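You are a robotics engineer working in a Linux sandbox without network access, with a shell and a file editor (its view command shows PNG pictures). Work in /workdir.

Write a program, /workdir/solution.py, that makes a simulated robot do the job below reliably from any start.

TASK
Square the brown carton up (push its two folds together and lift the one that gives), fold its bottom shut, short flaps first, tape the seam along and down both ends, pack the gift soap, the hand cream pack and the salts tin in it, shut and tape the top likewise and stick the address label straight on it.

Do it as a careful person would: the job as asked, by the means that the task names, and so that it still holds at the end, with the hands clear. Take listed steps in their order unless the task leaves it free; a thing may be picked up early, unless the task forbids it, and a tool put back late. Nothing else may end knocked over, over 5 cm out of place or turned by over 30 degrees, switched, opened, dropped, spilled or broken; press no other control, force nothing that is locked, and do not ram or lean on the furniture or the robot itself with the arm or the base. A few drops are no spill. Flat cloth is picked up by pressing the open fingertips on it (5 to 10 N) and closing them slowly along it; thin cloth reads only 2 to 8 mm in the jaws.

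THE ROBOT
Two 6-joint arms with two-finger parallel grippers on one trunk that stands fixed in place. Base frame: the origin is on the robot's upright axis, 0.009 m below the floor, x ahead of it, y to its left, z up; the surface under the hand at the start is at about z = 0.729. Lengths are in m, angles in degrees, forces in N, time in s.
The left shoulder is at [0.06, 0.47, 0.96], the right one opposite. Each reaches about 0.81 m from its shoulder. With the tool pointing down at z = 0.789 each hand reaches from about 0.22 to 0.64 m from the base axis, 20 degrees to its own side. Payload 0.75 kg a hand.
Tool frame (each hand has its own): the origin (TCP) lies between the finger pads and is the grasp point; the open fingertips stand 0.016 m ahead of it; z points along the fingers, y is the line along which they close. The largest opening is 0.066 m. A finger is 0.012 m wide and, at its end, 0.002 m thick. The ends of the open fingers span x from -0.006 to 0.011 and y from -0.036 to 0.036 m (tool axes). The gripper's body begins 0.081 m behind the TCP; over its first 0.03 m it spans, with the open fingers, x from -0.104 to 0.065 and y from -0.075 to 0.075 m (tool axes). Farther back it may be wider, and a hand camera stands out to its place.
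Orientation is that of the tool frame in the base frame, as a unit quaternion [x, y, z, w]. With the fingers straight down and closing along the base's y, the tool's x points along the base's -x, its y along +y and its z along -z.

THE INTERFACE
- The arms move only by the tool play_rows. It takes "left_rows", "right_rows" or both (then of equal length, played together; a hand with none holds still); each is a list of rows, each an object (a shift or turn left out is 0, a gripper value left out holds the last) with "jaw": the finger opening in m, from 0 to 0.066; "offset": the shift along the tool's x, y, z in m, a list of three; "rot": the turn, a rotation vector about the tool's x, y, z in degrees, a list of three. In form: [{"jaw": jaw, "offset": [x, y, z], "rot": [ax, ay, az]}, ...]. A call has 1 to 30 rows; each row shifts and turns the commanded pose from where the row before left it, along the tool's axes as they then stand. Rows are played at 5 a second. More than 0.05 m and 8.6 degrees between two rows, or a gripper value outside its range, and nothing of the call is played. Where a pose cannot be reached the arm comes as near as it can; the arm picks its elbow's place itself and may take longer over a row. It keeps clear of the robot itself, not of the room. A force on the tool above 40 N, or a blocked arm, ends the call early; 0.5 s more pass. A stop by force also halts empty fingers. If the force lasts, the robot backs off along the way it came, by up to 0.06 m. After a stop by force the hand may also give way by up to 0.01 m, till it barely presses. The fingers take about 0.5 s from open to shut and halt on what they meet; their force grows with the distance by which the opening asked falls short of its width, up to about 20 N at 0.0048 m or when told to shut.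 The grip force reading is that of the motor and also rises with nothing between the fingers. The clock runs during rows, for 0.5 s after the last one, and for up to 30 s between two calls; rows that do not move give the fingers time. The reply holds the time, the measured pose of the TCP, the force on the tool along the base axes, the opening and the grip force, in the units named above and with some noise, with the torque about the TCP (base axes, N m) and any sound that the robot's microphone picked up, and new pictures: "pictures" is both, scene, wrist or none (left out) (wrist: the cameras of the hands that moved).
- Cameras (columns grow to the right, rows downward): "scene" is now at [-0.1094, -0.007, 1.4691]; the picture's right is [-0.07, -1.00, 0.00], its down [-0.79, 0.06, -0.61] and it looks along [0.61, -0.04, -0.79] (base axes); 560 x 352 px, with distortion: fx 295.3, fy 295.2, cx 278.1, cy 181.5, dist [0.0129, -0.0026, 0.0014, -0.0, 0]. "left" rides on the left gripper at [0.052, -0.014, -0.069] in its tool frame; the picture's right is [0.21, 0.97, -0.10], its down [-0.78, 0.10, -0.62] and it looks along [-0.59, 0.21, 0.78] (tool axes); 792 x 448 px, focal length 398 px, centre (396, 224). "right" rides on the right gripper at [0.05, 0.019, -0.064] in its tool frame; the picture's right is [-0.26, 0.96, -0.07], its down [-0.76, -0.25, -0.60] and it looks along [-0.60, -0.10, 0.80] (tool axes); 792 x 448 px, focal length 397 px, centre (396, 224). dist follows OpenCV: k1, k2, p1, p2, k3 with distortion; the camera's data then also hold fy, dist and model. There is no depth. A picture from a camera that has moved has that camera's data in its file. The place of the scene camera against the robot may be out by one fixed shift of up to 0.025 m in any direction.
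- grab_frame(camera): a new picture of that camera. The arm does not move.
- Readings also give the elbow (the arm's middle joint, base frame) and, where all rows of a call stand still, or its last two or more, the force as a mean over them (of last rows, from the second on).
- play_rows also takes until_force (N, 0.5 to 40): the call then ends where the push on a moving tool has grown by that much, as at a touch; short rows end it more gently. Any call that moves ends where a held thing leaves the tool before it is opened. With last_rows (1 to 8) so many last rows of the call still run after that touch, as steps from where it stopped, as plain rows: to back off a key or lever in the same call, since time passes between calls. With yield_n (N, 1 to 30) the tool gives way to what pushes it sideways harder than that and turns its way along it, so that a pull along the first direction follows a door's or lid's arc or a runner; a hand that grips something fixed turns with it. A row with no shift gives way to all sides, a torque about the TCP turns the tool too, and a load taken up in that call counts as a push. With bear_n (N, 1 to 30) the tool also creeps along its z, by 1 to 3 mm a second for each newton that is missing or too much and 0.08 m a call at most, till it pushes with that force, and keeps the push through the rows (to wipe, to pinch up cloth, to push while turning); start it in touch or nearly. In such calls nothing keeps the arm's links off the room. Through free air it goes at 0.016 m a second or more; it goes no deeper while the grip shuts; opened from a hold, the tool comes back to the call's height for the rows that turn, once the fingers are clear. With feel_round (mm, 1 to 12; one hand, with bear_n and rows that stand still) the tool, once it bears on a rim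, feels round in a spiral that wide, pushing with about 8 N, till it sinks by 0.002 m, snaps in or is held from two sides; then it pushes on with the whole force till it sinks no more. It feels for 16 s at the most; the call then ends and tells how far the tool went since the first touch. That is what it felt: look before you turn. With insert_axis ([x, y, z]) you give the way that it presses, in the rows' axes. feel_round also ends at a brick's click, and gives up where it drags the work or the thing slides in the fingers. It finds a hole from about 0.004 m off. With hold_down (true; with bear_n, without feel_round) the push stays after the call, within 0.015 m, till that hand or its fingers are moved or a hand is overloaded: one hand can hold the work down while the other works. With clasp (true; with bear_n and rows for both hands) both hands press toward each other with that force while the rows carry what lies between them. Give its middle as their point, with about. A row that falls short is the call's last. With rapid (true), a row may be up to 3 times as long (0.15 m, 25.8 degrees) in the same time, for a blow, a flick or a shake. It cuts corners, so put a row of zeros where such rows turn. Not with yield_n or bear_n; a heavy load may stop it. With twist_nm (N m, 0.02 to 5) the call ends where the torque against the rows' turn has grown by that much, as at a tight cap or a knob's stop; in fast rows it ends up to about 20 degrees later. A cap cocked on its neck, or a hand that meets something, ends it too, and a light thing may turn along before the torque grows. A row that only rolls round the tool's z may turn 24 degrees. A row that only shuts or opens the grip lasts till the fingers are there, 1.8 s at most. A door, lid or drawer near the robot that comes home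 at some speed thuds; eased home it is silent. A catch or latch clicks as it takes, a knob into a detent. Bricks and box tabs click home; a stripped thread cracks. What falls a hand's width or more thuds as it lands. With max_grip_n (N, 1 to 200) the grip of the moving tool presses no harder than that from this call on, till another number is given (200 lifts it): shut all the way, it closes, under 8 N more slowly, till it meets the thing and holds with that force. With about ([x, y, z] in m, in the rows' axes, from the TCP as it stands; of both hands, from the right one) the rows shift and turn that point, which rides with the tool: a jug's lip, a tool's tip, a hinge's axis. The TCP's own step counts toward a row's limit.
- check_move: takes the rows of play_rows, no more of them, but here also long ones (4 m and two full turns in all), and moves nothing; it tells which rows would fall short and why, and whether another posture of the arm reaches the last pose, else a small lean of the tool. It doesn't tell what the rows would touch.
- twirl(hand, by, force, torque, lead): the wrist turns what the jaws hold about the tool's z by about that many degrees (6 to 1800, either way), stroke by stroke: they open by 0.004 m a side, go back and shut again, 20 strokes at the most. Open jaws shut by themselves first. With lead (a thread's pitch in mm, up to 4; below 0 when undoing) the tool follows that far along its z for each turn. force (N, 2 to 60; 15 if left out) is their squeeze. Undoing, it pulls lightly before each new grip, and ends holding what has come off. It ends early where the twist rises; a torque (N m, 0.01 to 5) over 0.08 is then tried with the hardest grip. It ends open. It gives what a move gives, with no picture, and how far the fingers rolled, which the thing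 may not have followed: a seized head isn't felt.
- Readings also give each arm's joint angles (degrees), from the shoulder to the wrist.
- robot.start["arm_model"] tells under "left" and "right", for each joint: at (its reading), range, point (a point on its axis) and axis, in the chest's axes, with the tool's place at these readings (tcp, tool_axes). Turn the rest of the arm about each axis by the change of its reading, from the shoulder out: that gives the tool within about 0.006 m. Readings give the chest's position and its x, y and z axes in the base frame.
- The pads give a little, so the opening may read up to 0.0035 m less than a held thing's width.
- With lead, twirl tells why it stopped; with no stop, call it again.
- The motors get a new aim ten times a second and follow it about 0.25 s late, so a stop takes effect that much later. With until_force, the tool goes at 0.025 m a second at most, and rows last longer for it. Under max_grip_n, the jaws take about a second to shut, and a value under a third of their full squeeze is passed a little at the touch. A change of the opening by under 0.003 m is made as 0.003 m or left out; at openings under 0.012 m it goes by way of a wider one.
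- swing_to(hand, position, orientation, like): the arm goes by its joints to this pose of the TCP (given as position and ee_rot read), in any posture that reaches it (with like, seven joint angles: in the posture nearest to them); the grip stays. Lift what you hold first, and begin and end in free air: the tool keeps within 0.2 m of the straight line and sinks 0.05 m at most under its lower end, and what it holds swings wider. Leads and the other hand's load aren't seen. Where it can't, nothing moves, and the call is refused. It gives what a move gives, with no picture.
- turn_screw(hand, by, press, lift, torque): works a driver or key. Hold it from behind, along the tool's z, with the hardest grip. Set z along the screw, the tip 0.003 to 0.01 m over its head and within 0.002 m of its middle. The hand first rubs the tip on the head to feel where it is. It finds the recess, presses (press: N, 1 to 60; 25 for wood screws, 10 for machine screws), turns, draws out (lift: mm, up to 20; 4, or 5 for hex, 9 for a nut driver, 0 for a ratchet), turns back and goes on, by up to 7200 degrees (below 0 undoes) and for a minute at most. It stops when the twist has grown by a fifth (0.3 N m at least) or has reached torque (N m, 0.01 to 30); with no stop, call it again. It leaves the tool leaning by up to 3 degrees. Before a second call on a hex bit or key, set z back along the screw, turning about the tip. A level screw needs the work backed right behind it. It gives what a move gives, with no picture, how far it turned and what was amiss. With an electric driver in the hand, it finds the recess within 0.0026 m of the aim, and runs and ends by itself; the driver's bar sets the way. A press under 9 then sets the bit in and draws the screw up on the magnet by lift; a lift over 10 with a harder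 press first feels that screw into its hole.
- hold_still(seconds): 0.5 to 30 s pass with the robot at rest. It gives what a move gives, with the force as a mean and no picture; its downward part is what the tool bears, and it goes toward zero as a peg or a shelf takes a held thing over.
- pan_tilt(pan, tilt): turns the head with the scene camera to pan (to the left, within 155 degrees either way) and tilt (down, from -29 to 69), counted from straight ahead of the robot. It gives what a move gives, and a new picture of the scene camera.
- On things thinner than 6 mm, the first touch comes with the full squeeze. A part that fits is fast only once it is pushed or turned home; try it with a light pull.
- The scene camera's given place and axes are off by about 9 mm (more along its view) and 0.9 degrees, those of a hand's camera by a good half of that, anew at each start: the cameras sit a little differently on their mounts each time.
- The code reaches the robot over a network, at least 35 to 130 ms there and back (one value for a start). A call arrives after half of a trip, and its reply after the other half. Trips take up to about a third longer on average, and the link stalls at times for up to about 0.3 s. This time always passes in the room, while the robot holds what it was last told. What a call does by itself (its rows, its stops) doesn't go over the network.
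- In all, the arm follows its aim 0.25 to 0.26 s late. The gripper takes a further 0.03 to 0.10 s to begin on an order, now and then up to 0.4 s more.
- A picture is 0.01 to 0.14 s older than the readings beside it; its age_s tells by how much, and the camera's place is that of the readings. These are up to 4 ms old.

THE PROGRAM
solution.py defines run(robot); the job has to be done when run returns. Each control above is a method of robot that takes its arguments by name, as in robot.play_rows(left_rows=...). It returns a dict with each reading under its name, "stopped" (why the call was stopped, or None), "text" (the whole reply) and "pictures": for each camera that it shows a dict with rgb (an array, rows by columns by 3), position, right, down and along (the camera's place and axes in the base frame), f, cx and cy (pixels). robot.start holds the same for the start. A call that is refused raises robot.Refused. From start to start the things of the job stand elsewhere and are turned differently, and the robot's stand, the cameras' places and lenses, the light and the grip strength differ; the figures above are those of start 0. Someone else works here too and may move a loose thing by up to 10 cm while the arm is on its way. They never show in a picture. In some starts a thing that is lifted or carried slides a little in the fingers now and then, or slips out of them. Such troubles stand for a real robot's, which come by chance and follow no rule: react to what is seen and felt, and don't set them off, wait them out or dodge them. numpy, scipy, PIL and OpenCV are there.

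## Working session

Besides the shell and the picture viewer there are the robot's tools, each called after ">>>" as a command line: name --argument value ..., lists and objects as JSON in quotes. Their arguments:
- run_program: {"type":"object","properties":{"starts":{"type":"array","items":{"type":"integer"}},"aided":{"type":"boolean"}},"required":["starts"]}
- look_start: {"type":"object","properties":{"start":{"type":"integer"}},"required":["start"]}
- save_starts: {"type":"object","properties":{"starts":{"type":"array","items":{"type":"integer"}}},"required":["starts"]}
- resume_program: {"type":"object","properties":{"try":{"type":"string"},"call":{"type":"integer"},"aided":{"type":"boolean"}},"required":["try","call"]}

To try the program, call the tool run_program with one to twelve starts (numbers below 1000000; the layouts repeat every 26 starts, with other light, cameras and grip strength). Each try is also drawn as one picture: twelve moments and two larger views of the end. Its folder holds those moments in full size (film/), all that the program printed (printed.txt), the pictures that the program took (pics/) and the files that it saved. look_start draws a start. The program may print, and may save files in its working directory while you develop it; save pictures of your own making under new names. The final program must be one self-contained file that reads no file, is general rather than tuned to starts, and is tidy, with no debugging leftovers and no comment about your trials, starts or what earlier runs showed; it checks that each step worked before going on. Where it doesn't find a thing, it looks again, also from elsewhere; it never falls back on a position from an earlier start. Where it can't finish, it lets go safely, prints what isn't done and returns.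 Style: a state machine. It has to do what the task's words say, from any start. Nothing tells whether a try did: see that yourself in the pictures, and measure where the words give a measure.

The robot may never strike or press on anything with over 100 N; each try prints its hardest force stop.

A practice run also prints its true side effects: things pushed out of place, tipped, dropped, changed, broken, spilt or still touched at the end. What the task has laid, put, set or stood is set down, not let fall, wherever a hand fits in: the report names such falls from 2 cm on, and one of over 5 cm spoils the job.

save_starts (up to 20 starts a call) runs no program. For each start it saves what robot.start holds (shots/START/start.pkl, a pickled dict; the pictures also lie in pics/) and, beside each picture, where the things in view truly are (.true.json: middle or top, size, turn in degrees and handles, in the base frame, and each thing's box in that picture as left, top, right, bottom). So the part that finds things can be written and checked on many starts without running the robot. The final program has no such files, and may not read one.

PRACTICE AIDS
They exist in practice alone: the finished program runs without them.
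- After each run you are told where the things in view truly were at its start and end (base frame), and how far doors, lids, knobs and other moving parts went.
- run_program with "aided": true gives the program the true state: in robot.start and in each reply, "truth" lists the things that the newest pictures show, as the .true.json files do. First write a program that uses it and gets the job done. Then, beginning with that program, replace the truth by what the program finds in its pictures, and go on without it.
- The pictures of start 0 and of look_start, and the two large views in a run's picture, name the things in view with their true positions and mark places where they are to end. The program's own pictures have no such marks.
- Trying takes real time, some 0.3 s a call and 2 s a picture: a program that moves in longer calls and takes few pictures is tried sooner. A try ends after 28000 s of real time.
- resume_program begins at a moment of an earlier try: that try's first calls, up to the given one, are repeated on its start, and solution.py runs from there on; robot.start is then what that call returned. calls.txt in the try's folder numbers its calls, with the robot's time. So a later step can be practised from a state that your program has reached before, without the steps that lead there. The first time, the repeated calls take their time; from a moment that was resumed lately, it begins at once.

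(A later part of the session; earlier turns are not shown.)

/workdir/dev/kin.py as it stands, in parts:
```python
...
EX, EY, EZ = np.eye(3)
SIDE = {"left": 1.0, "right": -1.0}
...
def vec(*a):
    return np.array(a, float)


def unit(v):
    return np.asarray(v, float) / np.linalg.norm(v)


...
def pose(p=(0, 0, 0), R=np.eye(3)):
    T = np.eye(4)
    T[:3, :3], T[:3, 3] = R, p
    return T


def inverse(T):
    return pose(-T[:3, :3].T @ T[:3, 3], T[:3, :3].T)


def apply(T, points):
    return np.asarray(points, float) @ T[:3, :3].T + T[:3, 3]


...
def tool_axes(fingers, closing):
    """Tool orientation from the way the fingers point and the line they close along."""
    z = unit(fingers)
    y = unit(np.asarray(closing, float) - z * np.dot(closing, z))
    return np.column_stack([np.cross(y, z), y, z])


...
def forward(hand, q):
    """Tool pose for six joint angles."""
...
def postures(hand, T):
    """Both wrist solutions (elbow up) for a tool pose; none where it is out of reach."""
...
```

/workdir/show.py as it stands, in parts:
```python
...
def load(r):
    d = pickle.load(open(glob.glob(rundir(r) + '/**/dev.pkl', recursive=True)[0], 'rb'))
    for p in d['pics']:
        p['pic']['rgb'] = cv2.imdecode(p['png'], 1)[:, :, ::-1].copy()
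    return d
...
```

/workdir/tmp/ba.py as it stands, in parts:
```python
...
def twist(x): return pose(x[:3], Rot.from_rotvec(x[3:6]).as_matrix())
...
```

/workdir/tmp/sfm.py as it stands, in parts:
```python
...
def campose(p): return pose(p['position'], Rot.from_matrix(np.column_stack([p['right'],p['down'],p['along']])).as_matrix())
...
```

```bash
cd /workdir && cat dev/x_stroke.py && cat tmp/sfm.py tmp/ba.py tmp/fit.py && cat show.py dry.py lg && sed -n '/^def experiment/,$p' runs/046_start19/solution.py
```

```text
def experiment(robot):
    global GRASP
    A = dev_arms(robot)
    c, u, t, GRASP = RESUME["mark"]
    at = lambda s, h, th: gun_pose(c + s * t + h * EZ - 0.005 * u, t, th) @ GRASP
    B = np.array([t, u, EZ])
    def go(s, h, th, ft, fz, speed=0.02):
        T = at(s, h, th); n = max(4, int(np.linalg.norm((T - A.aim["right"])[:3, 3]) / speed * 5))
        A.play({"right": [between(A.aim["right"] @ inverse(GRASP) @ pose(ROLLER), T @ inverse(GRASP) @ pose(ROLLER), (k + 1) / n) @ pose(-ROLLER) @ GRASP for k in range(n)]}, push={"right": np.r_[(3.5 + fz) * EZ + ft * t, np.cross(apply(T @ inverse(GRASP), ROLLER) - T[:3, 3], fz * EZ + ft * t)]})
        G = true_gun(A)
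        DEV.log("%.0f,%.0f,%d f%d,%d" % (s * 1e3, h * 1e3, th, ft, fz), "true", None if G is None else np.round(B @ (apply(G, ROLLER) - c) * 1000), "read", np.round(B @ (apply(A.measured("right") @ inverse(GRASP), ROLLER) - c) * 1000), "j%.1f" % (A.opening("right") * 1e3), "box", np.round(B @ (carton()[:3, 3] - c) * 1000)[:2])
    go(-0.124, -0.045, 8, 0, 0)
    for f in (2, 4, 6, 8):
        go(-0.124, -0.045, 8, f, 0)
    for h in (-0.035, -0.025, -0.015, -0.005):
        go(-0.124, h, 8, 7, 1)
    go(-0.121, 0.006, 8, 5, 1); go(-0.113, 0.0123, 8, 4, -2); go(-0.105, 0.0123, 8, 3, -7); st("top")
    go(-0.03, 0.0123, 5, 1, -7, 0.04)
    A.move({"left": shifted(A.aim["left"], 0.04 * EZ)}, speed=0.05, push={"left": 0 * EZ})
    A.move({"left": [shifted(A.aim["left"], 0.075 * u - 0.04 * t)]}, speed=0.08)
    A.move({"left": shifted(A.aim["left"], -0.04 * EZ)}, speed=0.04, push={"left": -14 * EZ}); st("aside")
    go(0.07, 0.0123, 57, 1, -7, 0.05); go(0.105, 0.0123, 57, 0, -7); go(0.12, 0.008, 57, -4, -5); go(0.124, -0.008, 57, -4, -2); st("edge")
    for f in (6, 8):
        go(0.124, -0.008, 57, -f, -1)
    for h in (-0.02, -0.03, -0.04, -0.05, -0.06):
        go(0.124, h, 57, -7, -1)
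    st("down")
    for th in (47, 40, 33, 26):
        go(0.124, -0.06, th, -6, -1, 0.04)
    go(0.15, -0.06, 30, 0, 0)
    A.move({"right": [at(0.15, -0.02, 40), shifted(at(0.14, 0.03, 40), -0.14 * u)]}, speed=0.06); st("b")
import sys; sys.path[:0]=['/workdir','/workdir/dev']
import show, pickle, time
from kin import *
import scipy.sparse as sp
from scipy.sparse.csgraph import connected_components
def campose(p): return pose(p['position'], Rot.from_matrix(np.column_stack([p['right'],p['down'],p['along']])).as_matrix())
def Kmat(p): return np.array([[p['f'],0,p['cx']],[0,p.get('fy',p['f']),p['cy']],[0,0,1.]])
def features(p, mask, z):
    V=campose(p); K=Kmat(p); g=cv2.cvtColor(p['rgb'],cv2.COLOR_RGB2GRAY)
    if 'dist' in p: g=cv2.undistort(g,K,np.array(p['dist']))
    sift=cv2.SIFT_create(1500,contrastThreshold=0.012)
    P=K@inverse(V)[:3]; s=0.001
    H=P@np.array([[0,-s,0.95],[-s,0,0.7],[0,0,z],[0,0,1]])
    o=cv2.warpPerspective(cv2.GaussianBlur(g,(0,0),0.7),H,(1400,800),flags=cv2.INTER_LINEAR|cv2.WARP_INVERSE_MAP)
    m=cv2.warpPerspective(mask,H,(1400,800),flags=cv2.INTER_NEAREST|cv2.WARP_INVERSE_MAP)
    uu,vv=np.meshgrid(np.arange(1400),np.arange(800)); m[H[2,0]*uu+H[2,1]*vv+H[2,2]<0.05]=0
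    k,d=sift.detectAndCompute(o,cv2.erode(m,np.ones((9,9))))
    k2,d2=sift.detectAndCompute(g,mask)
    uv=np.vstack([cv2.perspectiveTransform(np.array([[x.pt for x in k]]),H)[0],[x.pt for x in k2]]); d=np.vstack([d,d2])
    return (uv-K[:2,2])/np.diag(K)[:2], np.sqrt(d/d.sum(1,keepdims=True))
def tracks(run):
    d=show.load(run); pics=[p for p in d['pics'] if p['call']>0]
    z=d['pics'][0]['truth']['brown carton']['centre'][2]
    masks={}
    for c in ('left','right'):
        g=np.percentile([p['pic']['rgb'].max(2) for p in pics if p['cam']==c],50,axis=0)
        masks[c]=cv2.erode((cv2.medianBlur(g.astype(np.uint8),15)>90).astype(np.uint8),np.ones((17,17)))
    masks['scene']=np.zeros((352,560),np.uint8); masks['scene'][:235,60:500]=1
    F=[features(p['pic'],masks[p['cam']],z) for p in pics]; V=[campose(p['pic']) for p in pics]
    off=np.cumsum([0]+[len(f[0]) for f in F]); E=[]
    for i in range(len(F)):
        for j in range(i):
            S=F[i][1]@F[j][1].T; b=S.argmax(1); a=np.arange(len(b)); s1=S[a,b]; mutual=S.argmax(0)[b]==a; S[a,b]=0
            ok=mutual&((1-s1)<0.6*(1-S.max(1))); a,b=a[ok],b[ok]
            if len(a)<20: continue
            M,inl=cv2.findEssentialMat(F[i][0][a],F[j][0][b],np.eye(3),cv2.RANSAC,0.999,1.2/398)
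            if inl is None or inl.sum()<18: continue
            inl=inl.ravel()>0; E+=list(zip(a[inl]+off[i],b[inl]+off[j]))
    E=np.array(E); n,lab=connected_components(sp.coo_matrix((np.ones(len(E)),E.T),shape=(off[-1],)*2),directed=False)
    view=np.searchsorted(off,np.arange(off[-1]),'right')-1; uv=np.vstack([f[0] for f in F])
    ok=np.bincount(lab)[lab]>=3
    for p in pics: p.pop('png'); p['pic'].pop('rgb')
    return dict(pics=pics,view=view[ok],uv=uv[ok],pt=np.unique(lab[ok],return_inverse=True)[1],V=np.array(V),z=z)
if __name__=='__main__':
    for r in sys.argv[1:]:
        t=time.time(); T=tracks(r); pickle.dump(T,open('/workdir/tmp/tracks_%s.pkl'%r.replace(':','_'),'wb'))
        print(r,len(T['uv']),T['pt'].max(),np.sort(np.bincount(T['view']))[[0,1,2,5,30]],np.bincount(T['view'])[0],time.time()-t)
from sfm import *
def twist(x): return pose(x[:3], Rot.from_rotvec(x[3:6]).as_matrix())
def triangulate(V,view,uv,pt,w=None):
    d=np.einsum('nij,nj->ni',V[view,:3,:3],np.c_[uv,np.ones(len(uv))]); d/=np.linalg.norm(d,axis=1)[:,None]
    M=np.eye(3)-0.999*d[:,:,None]*d[:,None,:]
    if w is not None: M=M*w[:,None,None]
    A=np.zeros((pt.max()+1,3,3)); b=np.zeros((pt.max()+1,3))
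    np.add.at(A,pt,M); np.add.at(b,pt,np.einsum('nij,nj->ni',M,V[view,:3,3]+0.4*d))
    return np.linalg.solve(A,b[...,None])[...,0]
def adjust(model,sigma,view,uv,pt,scales=(30,20,10,5,3,2,1,1,.7,.7,.7)):
    x=np.zeros(len(sigma)); V=model(x); X=triangulate(V,view,uv,pt); n=len(V); m=len(X)
    for it,sc in enumerate(scales):
        V=model(x); iV=np.linalg.inv(V)
        D=np.array([(iV@model(x+d)-np.eye(4))[:,[0,1,2,2,0,1],[3,3,3,1,2,0]].ravel() for d in np.eye(len(x))*1e-6]).T/1e-6
        c=np.einsum('nij,nj->ni',iV[view,:3,:3],X[pt])+iV[view,:3,3]; z=np.maximum(c[:,2],0.03)
        r=(uv-c[:,:2]/z[:,None])*400; e=np.linalg.norm(r,axis=1); w=(c[:,2]>0.03)/(1+(e/sc)**2)**1.5+1e-9
        Jc=np.zeros((len(z),2,3)); Jc[:,0,0]=Jc[:,1,1]=1; Jc[:,:,2]=-c[:,:2]/z[:,None]; Jc*=(400*np.sqrt(w)/z)[:,None,None]; r=r*np.sqrt(w)[:,None]
        Jv=np.concatenate([-Jc,np.cross(Jc,c[:,None,:])],2); Jp=Jc@iV[view,:3,:3]
        U=np.zeros((n,6,6)); np.add.at(U,view,Jv.transpose(0,2,1)@Jv); gu=np.zeros((n,6)); np.add.at(gu,view,np.einsum('nij,ni->nj',Jv,r))
        P=np.zeros((m,3,3))+np.eye(3)*30; np.add.at(P,pt,Jp.transpose(0,2,1)@Jp); gp=np.zeros((m,3)); np.add.at(gp,pt,np.einsum('nij,ni->nj',Jp,r))
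        W=np.zeros((m,n,6,3)); np.add.at(W,(pt,view),Jv.transpose(0,2,1)@Jp); W=W.reshape(m,n*6,3); Pi=np.linalg.inv(P); WP=W@Pi
        S=sp.block_diag(U).toarray()-np.tensordot(WP,W,([0,2],[0,2])); g=gu.ravel()-np.einsum('mij,mj->i',WP,gp)
        dx=np.linalg.solve(D.T@S@D+np.diag(sigma**-2.),D.T@g-x/sigma**2); x=x+dx
        X=X+np.einsum('mij,mj->mi',Pi,gp-np.einsum('mij,i->mj',W,D@dx))
    return x,model(x),X,e
def joints(p): return np.delete(np.array(p['reading'][p['cam']+'_joint angles'],float),2)
def tool(p): r=p['reading']; h=p['cam']; return pose(r[h+'_position'],Rot.from_quat(r[h+'_ee_rot']).as_matrix())
if __name__=='__main__':
    np.set_printoptions(precision=1,suppress=True,linewidth=160)
    for r in sys.argv[1:]:
        T=pickle.load(open('tracks_%s.pkl'%r,'rb')); V0=T['V']; n=len(V0)
        def model(x):
            x=x.reshape(n,6); D=np.tile(np.eye(4),(n,1,1)); D[:,:3,:3]=Rot.from_rotvec(x[:,3:]).as_matrix(); D[:,:3,3]=x[:,:3]; return V0@D
        x,V,X,e=adjust(model,np.tile([.003]*3+[.03]*3,n),T['view'],T['uv'],T['pt'])
        print(r,np.percentile(e,[25,50,75,90]).round(2).tolist()); T.update(free=V,X=X,e=e); pickle.dump(T,open('tracks_%s.pkl'%r,'wb'))
        if r=='46_19':
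          for k in list(range(1,9))+list(range(31,41)):
            p=T['pics'][k]; Tr=tool(p); Tt=V[k]@inverse(V0[k])@Tr
            print(p['cam'][0],joints(p).round(),(Tt-Tr)[:3,3]*1e3,rotvec(Tt[:3,:3]@Tr[:3,:3].T),rotvec(Tr[:3,:3].T@Tt[:3,:3]))
from ba import *
from scipy.optimize import least_squares
exec(open('/workdir/dev/motion.py').read())
np.set_printoptions(precision=1,suppress=True,linewidth=170)
blocks=dict(cam=6,off=6,sag=4,gain=6,base=6,play=4)
def armmodel(h,q,sag,P):
    dq=P['off']+np.r_[0,P['sag'],0]*sag+P['gain']*(q-vec(35,15,100,20,60,0))/100+np.r_[0,P['play'],0]*np.sign(sag)
    return pose(shoulder(h))@twist(P['base']*([1e-3]*3+[.01745]*3))@pose(-shoulder(h))@forward(h,q+dq)
if __name__=='__main__':
  for r in sys.argv[1:]:
    T=pickle.load(open('tracks_%s.pkl'%r,'rb'))
    for h in SIDE:
        ks=[k for k,p in enumerate(T['pics']) if p['cam']==h]; Q=[joints(T['pics'][k]) for k in ks]; S=[joint_sag(h,q,np.zeros(6)) for q in Q]
        C=inverse(tool(T['pics'][ks[0]]))@T['V'][ks[0]]
        for use in (('cam','base'),('cam','base','off'),('cam','base','off','sag'),('cam','base','off','gain'),('cam','base','off','sag','gain','play')):
            def unpack(x):
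                P={b:np.zeros(n) for b,n in blocks.items()}; i=1
                for b in use: P[b]=x[i:i+blocks[b]]; i+=blocks[b]
                return P
            def res(x):
                P=unpack(x); out=[]
                for k,q,s in zip(ks,Q,S):
                    M=armmodel(h,q,s,P)@twist(P['cam']*([1e-3]*3+[.01745]*3))@C; F=T['free'][k]
                    out+=[(M[:3,3]-F[:3,3]-x[0]*0.01*(F[:3,3]-vec(.4,0,1)))*1e3,rotvec(M[:3,:3]@F[:3,:3].T)*6]
                return np.r_[np.concatenate(out),x*0.05]
            s=least_squares(res,np.zeros(1+sum(blocks[b] for b in use)),loss='soft_l1'); e=s.fun[:len(ks)*6].reshape(-1,2,3)
            print(r,h[0],'+'.join(use[2:]),'pos %.2f rot %.2f'%tuple(np.median(np.linalg.norm(e,axis=2),0)/[1,6]),*(['sc%.1f'%s.x[0]]+['%s%s'%(b,v) for b,v in unpack(s.x).items() if b in use] if use[-1]=='sag' else []))
#!/usr/bin/env python3
"""show.py RUN [indices...] [-c cols] [-s scale] [--crop x0,y0,x1,y1]: mosaic of a run's pictures in tmp/a.png"""
import sys, pickle, glob, argparse, cv2, numpy as np
def rundir(r):
    n, _, st = str(r).partition(':')
    if n == 'l': n = max(int(d.split('/')[-1].split('_')[0]) for d in glob.glob('/workdir/runs/*_start*'))
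    return sorted(glob.glob('/workdir/runs/%03d_start%s' % (int(n), st or '*')))[0]
def load(r):
    d = pickle.load(open(glob.glob(rundir(r) + '/**/dev.pkl', recursive=True)[0], 'rb'))
    for p in d['pics']:
        p['pic']['rgb'] = cv2.imdecode(p['png'], 1)[:, :, ::-1].copy()
    return d
def mosaic(ims, cols):
    h = max(i.shape[0] for i in ims); w = max(i.shape[1] for i in ims)
    cols = min(cols, len(ims)); rows = -(-len(ims) // cols)
    out = np.zeros((rows * h, cols * w, 3), np.uint8)
    for k, i in enumerate(ims):
        out[k // cols * h:k // cols * h + i.shape[0], k % cols * w:k % cols * w + i.shape[1]] = i
    return out
if __name__ == '__main__':
    ap = argparse.ArgumentParser(); ap.add_argument('run'); ap.add_argument('idx', nargs='*', type=int)
    ap.add_argument('-c', type=int, default=2); ap.add_argument('-s', type=float, default=1); ap.add_argument('--crop', default='150,105,414,254'); ap.add_argument('--cam'); ap.add_argument('-l', action='store_true'); ap.add_argument('-t')
    a = ap.parse_args(); d = load(a.run); ims = []
    for k, p in enumerate(d['pics']):
        if a.l: print(k, p['call'], p['cam'], p['tag'], end='; ')
        if (a.idx and k not in a.idx) or (not a.idx and p['call'] == 0) or (a.cam and p['cam'] not in a.cam) or (a.t and a.t not in p['tag']): continue
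        im = p['pic']['rgb'][:, :, ::-1]
        if p['cam'] == 'scene':
            x0, y0, x1, y1 = map(int, a.crop.split(',')); f = 792 / (x1 - x0) * a.s
            im = cv2.resize(im[y0:y1, x0:x1], None, fx=f, fy=f, interpolation=cv2.INTER_CUBIC)
        else:
            if p['pic']['down'][2] > 0: im = im[::-1, ::-1]
            im = cv2.resize(im, None, fx=a.s, fy=a.s, interpolation=cv2.INTER_AREA if a.s < 1 else cv2.INTER_CUBIC)
        im = im.copy(); t = '%d c%d %s %s' % (k, p['call'], p['cam'][0], p['tag'])
        cv2.putText(im, t, (3, 14), 0, 0.5, (0, 0, 0), 3); cv2.putText(im, t, (3, 14), 0, 0.5, (0, 255, 255), 1); ims.append(im)
    if ims: cv2.imwrite('/workdir/tmp/a.png', mosaic(ims, a.c))
"""dry run of solution.py against a kinematic mock"""
import sys, pickle, numpy as np, show, importlib.util, os
def main(run=None, call=None, start=19):
    spec = importlib.util.spec_from_file_location('S', '/workdir/solution.py'); S = importlib.util.module_from_spec(spec); spec.loader.exec_module(S)
    st = pickle.load(open('/workdir/shots/%d/start.pkl' % start, 'rb')); pics = dict(st['pictures']); truth = {}
    if run:
        d = show.load(run)
        for r in d['rec']:
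            if r['call'] <= call: truth.update({t['name']: t for t in r['reply'].get('truth') or []}); st = {**st, **r['reply']}
        for p in d['pics']:
            if p['call'] <= call + 1: truth.update(p['truth']); pics[p['cam']] = p['pic']
    class R:
        class Refused(Exception): pass
        start = {**st, 'truth': list(truth.values())}
        now = dict(start)
        C = dict(S.RESUME['arms']['command']) if run else {h: S.pose(st[h + '_position'], S.Rot.from_quat(st[h + '_ee_rot']).as_matrix()) for h in S.SIDE}
        def put(s, h, T, like=None):
            s.C[h] = T
            q0 = np.delete(like or s.now[h + '_joint angles'], 2)
            qs = S.postures(h, T)
            q = min(qs, key=lambda p: np.abs(p - q0).sum()) if qs else q0
            q = q + S.joint_sag(h, q, np.zeros(6)); T = S.forward(h, q)
            s.now.update({h + '_position': T[:3, 3].tolist(), h + '_ee_rot': S.Rot.from_matrix(T[:3, :3]).as_quat().tolist(), h + '_joint angles': np.insert(q, 2, 0).tolist()})
        def reply(s, **k): return {**s.now, 'stopped': None, 'pictures': {}, **k}
        def swing_to(s, hand, position, orientation, like):
            s.put(hand, S.pose(position, S.Rot.from_quat(orientation).as_matrix()), like); return s.reply()
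        def play_rows(s, **k):
            for h in S.SIDE:
                for r in k.get(h + '_rows', []):
                    o, w = r.get('offset', [0, 0, 0]), r.get('rot', [0, 0, 0])
                    if np.linalg.norm(o) > 0.05 or np.linalg.norm(w) > 8.6: raise s.Refused('row too long %s %s' % (o, w))
                    s.put(h, s.C[h] @ S.pose(o, S.Rot.from_rotvec(np.radians(w)).as_matrix()))
                    if 'jaw' in r: s.now[h + '_opening'] = r['jaw']
            return s.reply()
        def grab_frame(s, camera): return s.reply(pictures={camera: pics[camera]})
        def pan_tilt(s, **k): return s.grab_frame('scene')
        def hold_still(s, **k): return s.reply()
    os.chdir('/workdir/tmp'); S.run(R())
    bad = [l for l in S.DEV.lines if 'JUMP' in l]
    print('dry:', len(bad), 'jumps', *bad[:2], *[l[-700:] for l in S.DEV.lines if 'Traceback' in l][:0])
#!/bin/bash
cd /workdir; cat $(python3 -c "import show; print(show.rundir('${1:-l}'))")/log.txt | cut -c1-${2:-240}
def experiment(robot):
    A = dev_arms(robot)
    C = {h: cam_in_tool(robot, h) for h in SIDE}
    park = {h: pose((0.3, 0.55 * SIDE[h], 1.05), tool_axes(-EZ, EY)) for h in SIDE}
    for h in SIDE:
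        A.swing(h, park[h])
    A.note(robot.pan_tilt(pan=0, tilt=50))
    rng = np.random.default_rng(1)
    for h in SIDE:
        qs = []
        while len(qs) < 30:
            q = rng.uniform([10, -10, 50, -90, -40, -170], [80, 45, 140, 90, 110, 170])
            T = forward(h, q); V = T @ C[h]
            if not (0.92 < T[2, 3] < 1.05 and 0.25 < T[0, 3] < 0.5 and T[1, 3] * SIDE[h] > -0.1) or V[2, 2] > -0.6 or T[2, 2] > -0.4 or abs(q[4]) < 12:
                continue
            hit = V[:3, 3] + V[:3, 2] * (0.72 - V[2, 3]) / V[2, 2]
            if 0.35 < hit[0] < 0.65 and abs(hit[1]) < 0.35:
                qs.append(q)
        q = A.joints(h)
        while qs:
            k = int(np.argmin([np.abs(p - q).max() for p in qs])); q = qs.pop(k)
            try:
                A.swing(h, forward(h, q), like=q)
            except robot.Refused:
                continue
            A.note(robot.hold_still(seconds=0.5))
            DEV.snap(h)
        A.swing(h, park[h])
```

View /workdir/start0/pics/000_scene.png

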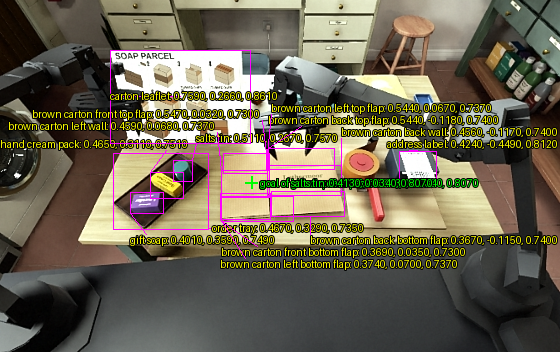

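```bash
cd /workdir && ls -l --time-style=full-iso runs/046_start*/{solution.py,dev.pkl,calls.txt} runs/045*/{solution.py,dev.pkl} | awk '{print $7,$9}' && tail -1 runs/046_start19/calls.txt && python3 - <<'E'
import show,pickle
d=show.load('45')
p=[p for p in d['pics'] if p['tag']=='back'][0]
for k,v in p['truth'].items(): print({a:b for a,b in v.items() if a not in('box','boxes')})
print({k:v for k,v in p['pic'].items() if k!='rgb'})
print(p['reading'])
s=pickle.load(open('shots/19/start.pkl','rb'));print({k:v for k,v in s['pictures']['left'].items() if k!='rgb'})
E
```

```text
09:18:39.004792503 runs/045_start19/dev.pkl
09:17:03.563810863 runs/045_start19/solution.py
00:00:00.000000000 runs/046_start19/calls.txt
09:22:36.016801166 runs/046_start19/dev.pkl
09:20:17.156796091 runs/046_start19/solution.py
00:00:00.000000000 runs/046_start3/calls.txt
09:22:46.032801532 runs/046_start3/dev.pkl
09:20:23.323965046 runs/046_start3/solution.py
00:00:00.000000000 runs/046_start8/calls.txt
09:22:46.852801562 runs/046_start8/dev.pkl
09:20:27.506080357 runs/046_start8/solution.py
185 179.2 s swing_to
{'name': 'brown carton', 'centre': [0.385, 0.058, 0.854], 'size': [0.22, 0.101, 0.004], 'yaw': 151.0, 'tilt': 90, 'foot_top_z': [0.803, 0.904]}
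{'name': 'gift soap', 'centre': [0.321, 0.418, 0.749], 'size': [0.09, 0.056, 0.033], 'yaw': 69.0, 'tilt': 0, 'foot_top_z': [0.732, 0.765]}
{'name': 'brown carton inside', 'top': [0.348, -0.009, 0.898], 'size': [0.208, 0.138], 'yaw': 151.0}
{'name': 'hand cream pack', 'centre': [0.416, 0.371, 0.75], 'size': [0.106, 0.038, 0.036], 'yaw': 54.0, 'tilt': 0, 'foot_top_z': [0.732, 0.768]}
{'name': 'salts tin', 'centre': [0.485, 0.356, 0.754], 'size': [0.051, 0.051, 0.043], 'yaw': -176.0, 'tilt': 0, 'foot_top_z': [0.732, 0.775]}
{'name': 'address label', 'centre': [0.461, -0.417, 0.811], 'size': [0.076, 0.114, 0.0], 'yaw': -81.0, 'tilt': 0, 'foot_top_z': [0.81, 0.811]}
{'name': 'brown carton front bottom flap', 'centre': [0.366, 0.025, 0.904], 'handles': [[0.383, -0.018, 0.904]], 'moves': 'turns', 'axis': [0.88, -0.48, 0.0], 'pivot': [0.385, 0.058, 0.905], 'now': 90.3, 'shut_open': [90.0, 0.0]}
{'name': 'brown carton right bottom flap', 'centre': [0.286, 0.026, 0.901], 'handles': [[0.324, 0.034, 0.901]], 'moves': 'turns', 'axis': [0.45, 0.89, 0.0], 'pivot': [0.252, 0.043, 0.901], 'now': 90.0, 'shut_open': [90.0, 0.0]}
{'name': 'red tape gun', 'centre': [0.43, -0.259, 0.764], 'size': [0.307, 0.125, 0.058], 'yaw': 13.0, 'tilt': 0, 'foot_top_z': [0.735, 0.793], 'handles': [[0.343, -0.297, 0.764]]}
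{'name': 'brown carton back bottom flap', 'centre': [0.334, -0.046, 0.904], 'handles': [[0.317, -0.002, 0.904]], 'moves': 'turns', 'axis': [-0.88, 0.48, 0.0], 'pivot': [0.316, -0.079, 0.905], 'now': 90.3, 'shut_open': [90.0, 0.0]}
{'name': 'brown carton right wall', 'centre': [0.252, 0.043, 0.854], 'moves': 'turns', 'axis': [0.0, 0.0, 1.0], 'pivot': [0.287, 0.11, 0.854], 'now': 92.2, 'shut_open': [90.0, 0.0]}
{'name': 'tape board', 'centre': [0.445, -0.348, 0.731], 'size': [0.27, 0.33, 0.008], 'yaw': -81.0, 'tilt': 0, 'foot_top_z': [0.727, 0.735]}
{'name': 'label feeder', 'centre': [0.487, -0.412, 0.773], 'size': [0.12, 0.118, 0.075], 'yaw': -81.0, 'tilt': 0, 'foot_top_z': [0.735, 0.81]}
{'name': 'brown carton left wall', 'centre': [0.448, -0.064, 0.854], 'moves': 'turns', 'axis': [0.0, 0.0, 1.0], 'pivot': [0.413, -0.131, 0.854], 'now': 92.2, 'shut_open': [90.0, 0.0]}
{'name': 'brown carton back wall', 'centre': [0.316, -0.079, 0.854], 'moves': 'turns', 'axis': [0.0, 0.0, 1.0], 'pivot': [0.22, -0.025, 0.854], 'now': 87.8, 'shut_open': [90.0, 0.0]}
{'name': 'brown carton right top flap', 'centre': [0.252, 0.043, 0.769], 'handles': [[0.252, 0.043, 0.739]], 'moves': 'turns', 'axis': [-0.45, -0.89, 0.0], 'pivot': [0.252, 0.043, 0.807], 'now': 0.0, 'shut_open': [90.0, 0.0]}
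{'position': array([-1.0570e-01,  3.0000e-04,  1.4732e+00]), 'right': array([ 0.0021, -1.    ,  0.    ]), 'down': array([-0.7661, -0.0016, -0.6427]), 'along': array([ 0.6427,  0.0014, -0.7661]), 'f': 247.6, 'cx': 282.9, 'cy': 175.6, 'fy': 247.6, 'dist': array([ 0.0328, -0.0045,  0.0008, -0.001 ,  0.    ]), 'model': 'radial', 'age_s': 0.038}
{'stopped': None, 'time_s': 387.3, 'left_position': [0.3782, 0.11, 0.9808], 'left_ee_rot': [0.786, 0.467, -0.352, 0.202], 'left_contact_force': [0.0, -1.2, -5.0], 'left_moment': [-0.05, -0.16, 0.19], 'left_opening': 0.02, 'left_gripper_force': 0.0, 'left_joint angles': [30.6, 22.8, 0.0, 86.4, 49.7, 76.5, -103.0], 'left_elbow': [0.207, 0.3829, 1.214], 'right_position': [0.3977, -0.2959, 0.9087], 'right_ee_rot': [0.943, 0.078, 0.323, -0.025], 'right_contact_force': [1.0, 1.2, -7.8], 'right_moment': [0.25, -0.15, 0.24], 'right_opening': 0.0658, 'right_gripper_force': 0.0, 'right_joint angles': [35.5, -3.8, 0.0, 134.8, -49.0, 21.0, -112.0], 'right_elbow': [0.092, -0.4469, 1.263], "right joints allow a turn about the tool's z of": [290.0, -60.0], 'chest position': [0.0001, -0.0, 0.9599], 'chest axes': [[1.0, 0.0, 0.0], [0.0, 1.0, 0.0], [0.0, 0.0, 1.0]], 'head pan, tilt': [0.1, 50.0], 'taken': '', "left joints allow a turn about the tool's z of": [70.0, -270.0], 'left_mean force': [0.08, -0.39, -6.34], 'right_mean force': [-5.13, -5.04, 6.58]}
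{'position': array([0.2903, 0.3109, 1.0416]), 'right': array([-0.2499,  0.9683, -0.0028]), 'down': array([0.8107, 0.2109, 0.5463]), 'along': array([ 0.5295,  0.1343, -0.8376]), 'f': 372.2, 'cx': 396.0, 'cy': 224.0, 'age_s': 0.05}
```

```bash
cd /workdir && cat > tmp/views.py <<'E'
from ba import *
np.set_printoptions(precision=2,suppress=True,linewidth=160)
s=pickle.load(open('/workdir/shots/19/start.pkl','rb'))
C={h:inverse(pose(s[h+'_position'],Rot.from_quat(s[h+'_ee_rot']).as_matrix()))@campose(s['pictures'][h]) for h in SIDE}
rng=np.random.default_rng(0); cands=[]
body=np.array([[0,.036,.016],[0,-.036,.016],[-.104,0,-.09],[.065,0,-.07],[0,.075,-.09],[0,-.075,-.09]])
while len(cands)<500:
    q=np.round(rng.uniform([10,-10,50,-90,15,-150],[80,45,140,90,110,150])/5)*5; ok=True
    for h in SIDE:
        T=forward(h,q); V=T@C[h]; b=apply(T,body)
        hit=V[:3,3]+V[:3,2]*(0.72-V[2,3])/V[2,2]
        if not (b[:,2].min()>0.92 and T[2,3]<1.04 and 0.27<T[0,3] and b[:,0].max()<0.54 and T[1,3]*SIDE[h]>-0.1) or V[2,2]>-0.65 or T[2,2]>-0.5 or not(0.38<hit[0]<0.6 and abs(hit[1])<0.25): ok=False;break
    if ok: cands.append(q)
pts=np.c_[rng.uniform([0.28,-0.5],[0.8,0.5],(40,2)),np.full(40,0.72)]
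def cam(h,q,x): return forward(h,q+np.degrees(x[:6]))@C[h]@twist(x[6:])
def info(h,q):
    k=0 if h=='left' else 12
    def f(x,P):
        c=apply(inverse(cam(h,q,x)),P); return c[:,:2]/c[:,2:]*390,c[:,2]
    u,z=f(np.zeros(12),pts); vis=(z>0.1)&(abs(u[:,0])<380)&(u[:,1]>-210)&(u[:,1]<120)
    J=np.zeros((40,2,24+120))
    for i in range(12): J[:,:,k+i]=(f(np.eye(12)[i]*1e-6,pts)[0]-u)/1e-6
    for i in range(3): J[np.arange(40),:,24+3*np.arange(40)+i]=(f(np.zeros(12),pts+np.eye(3)[i]*1e-6)[0]-u)/1e-6
    J=J[vis].reshape(-1,144); N=J[:,k:k+6]*np.radians(0.04)
    return J.T@np.linalg.inv(np.eye(len(J))*0.3**2+N@N.T)@J
I=[info('left',q)+info('right',q) for q in cands]
sig=np.r_[np.tile(np.r_[np.radians([.4,.4,.4,2,2,2]),[.003]*3,np.radians([.3]*3)],2),[1]*120]
work=[pose((x,y,z),tool_axes(unit(vec(a,b,-1)),c)) for x,y,z in[(0.4,0,0.8),(0.4,0.3,0.75),(0.35,0,0.92)] for a,b in[(0,0),(.5,0),(0,-.6)] for c in(EX,EY)]
G=[]
for T in work:
    q=postures('left',T)
    if q: G.append(np.array([(forward('left',q[0]+d)-T)[:3,3]/np.radians(1e-3) for d in np.eye(6)*1e-3]).T)
G=np.vstack(G)
def cost(M): S=np.linalg.inv(M+np.diag(sig**-2.)); return np.sqrt((np.trace(G@S[:6,:6]@G.T)+np.trace(G@S[12:18,12:18]@G.T))/2/len(G)*3)*1e3
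for n in (8,10):
    sel=list(range(n))
    for it in range(2):
        for j in range(n):
            M=sum(I[k] for i,k in enumerate(sel) if i!=j); sel[j]=int(np.argmin([cost(M+I[k]) if k not in sel[:j]+sel[j+1:] else 9e9 for k in range(len(I))]))
    print(n,cost(sum(I[k] for k in sel)),'random',cost(sum(I[:n])),cost(sum(I[:30])))
    qs=[cands[k] for k in sel]; q=vec(0,0,90,0,80,0); out=[]
    while qs: q=qs.pop(int(np.argmin([np.abs(p-q).max() for p in qs]))); out.append(q.astype(int).tolist())
    print(out)
E
cd tmp && time python3 views.py
```

```text
8 0.5471127125122482 random 0.8763879712409319 0.3948836648125785
[[10, -5, 105, 5, 80, -50], [75, 40, 55, -40, 80, -55], [80, 10, 115, -60, 80, -15], [60, -10, 135, -90, 25, -85], [70, 35, 70, -50, 75, -145], [30, 35, 75, 60, 80, 30], [65, 15, 85, 5, 50, 95], [15, 0, 125, 80, 20, 105]]
10 0.4854055248346224 random 0.7717648481493384 0.3948836648125785
[[10, -5, 105, 5, 80, -50], [70, 45, 55, -60, 75, -95], [70, 35, 70, -50, 75, -145], [40, 25, 70, 0, 55, -135], [60, -10, 135, -90, 25, -85], [80, 10, 115, -60, 80, -15], [60, 35, 50, 5, 100, 35], [30, 35, 75, 60, 80, 30], [55, 0, 115, 10, 40, 55], [15, 0, 125, 80, 20, 105]]
real	0m13.129s
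user	0m21.241s
sys	0m0.051s
```

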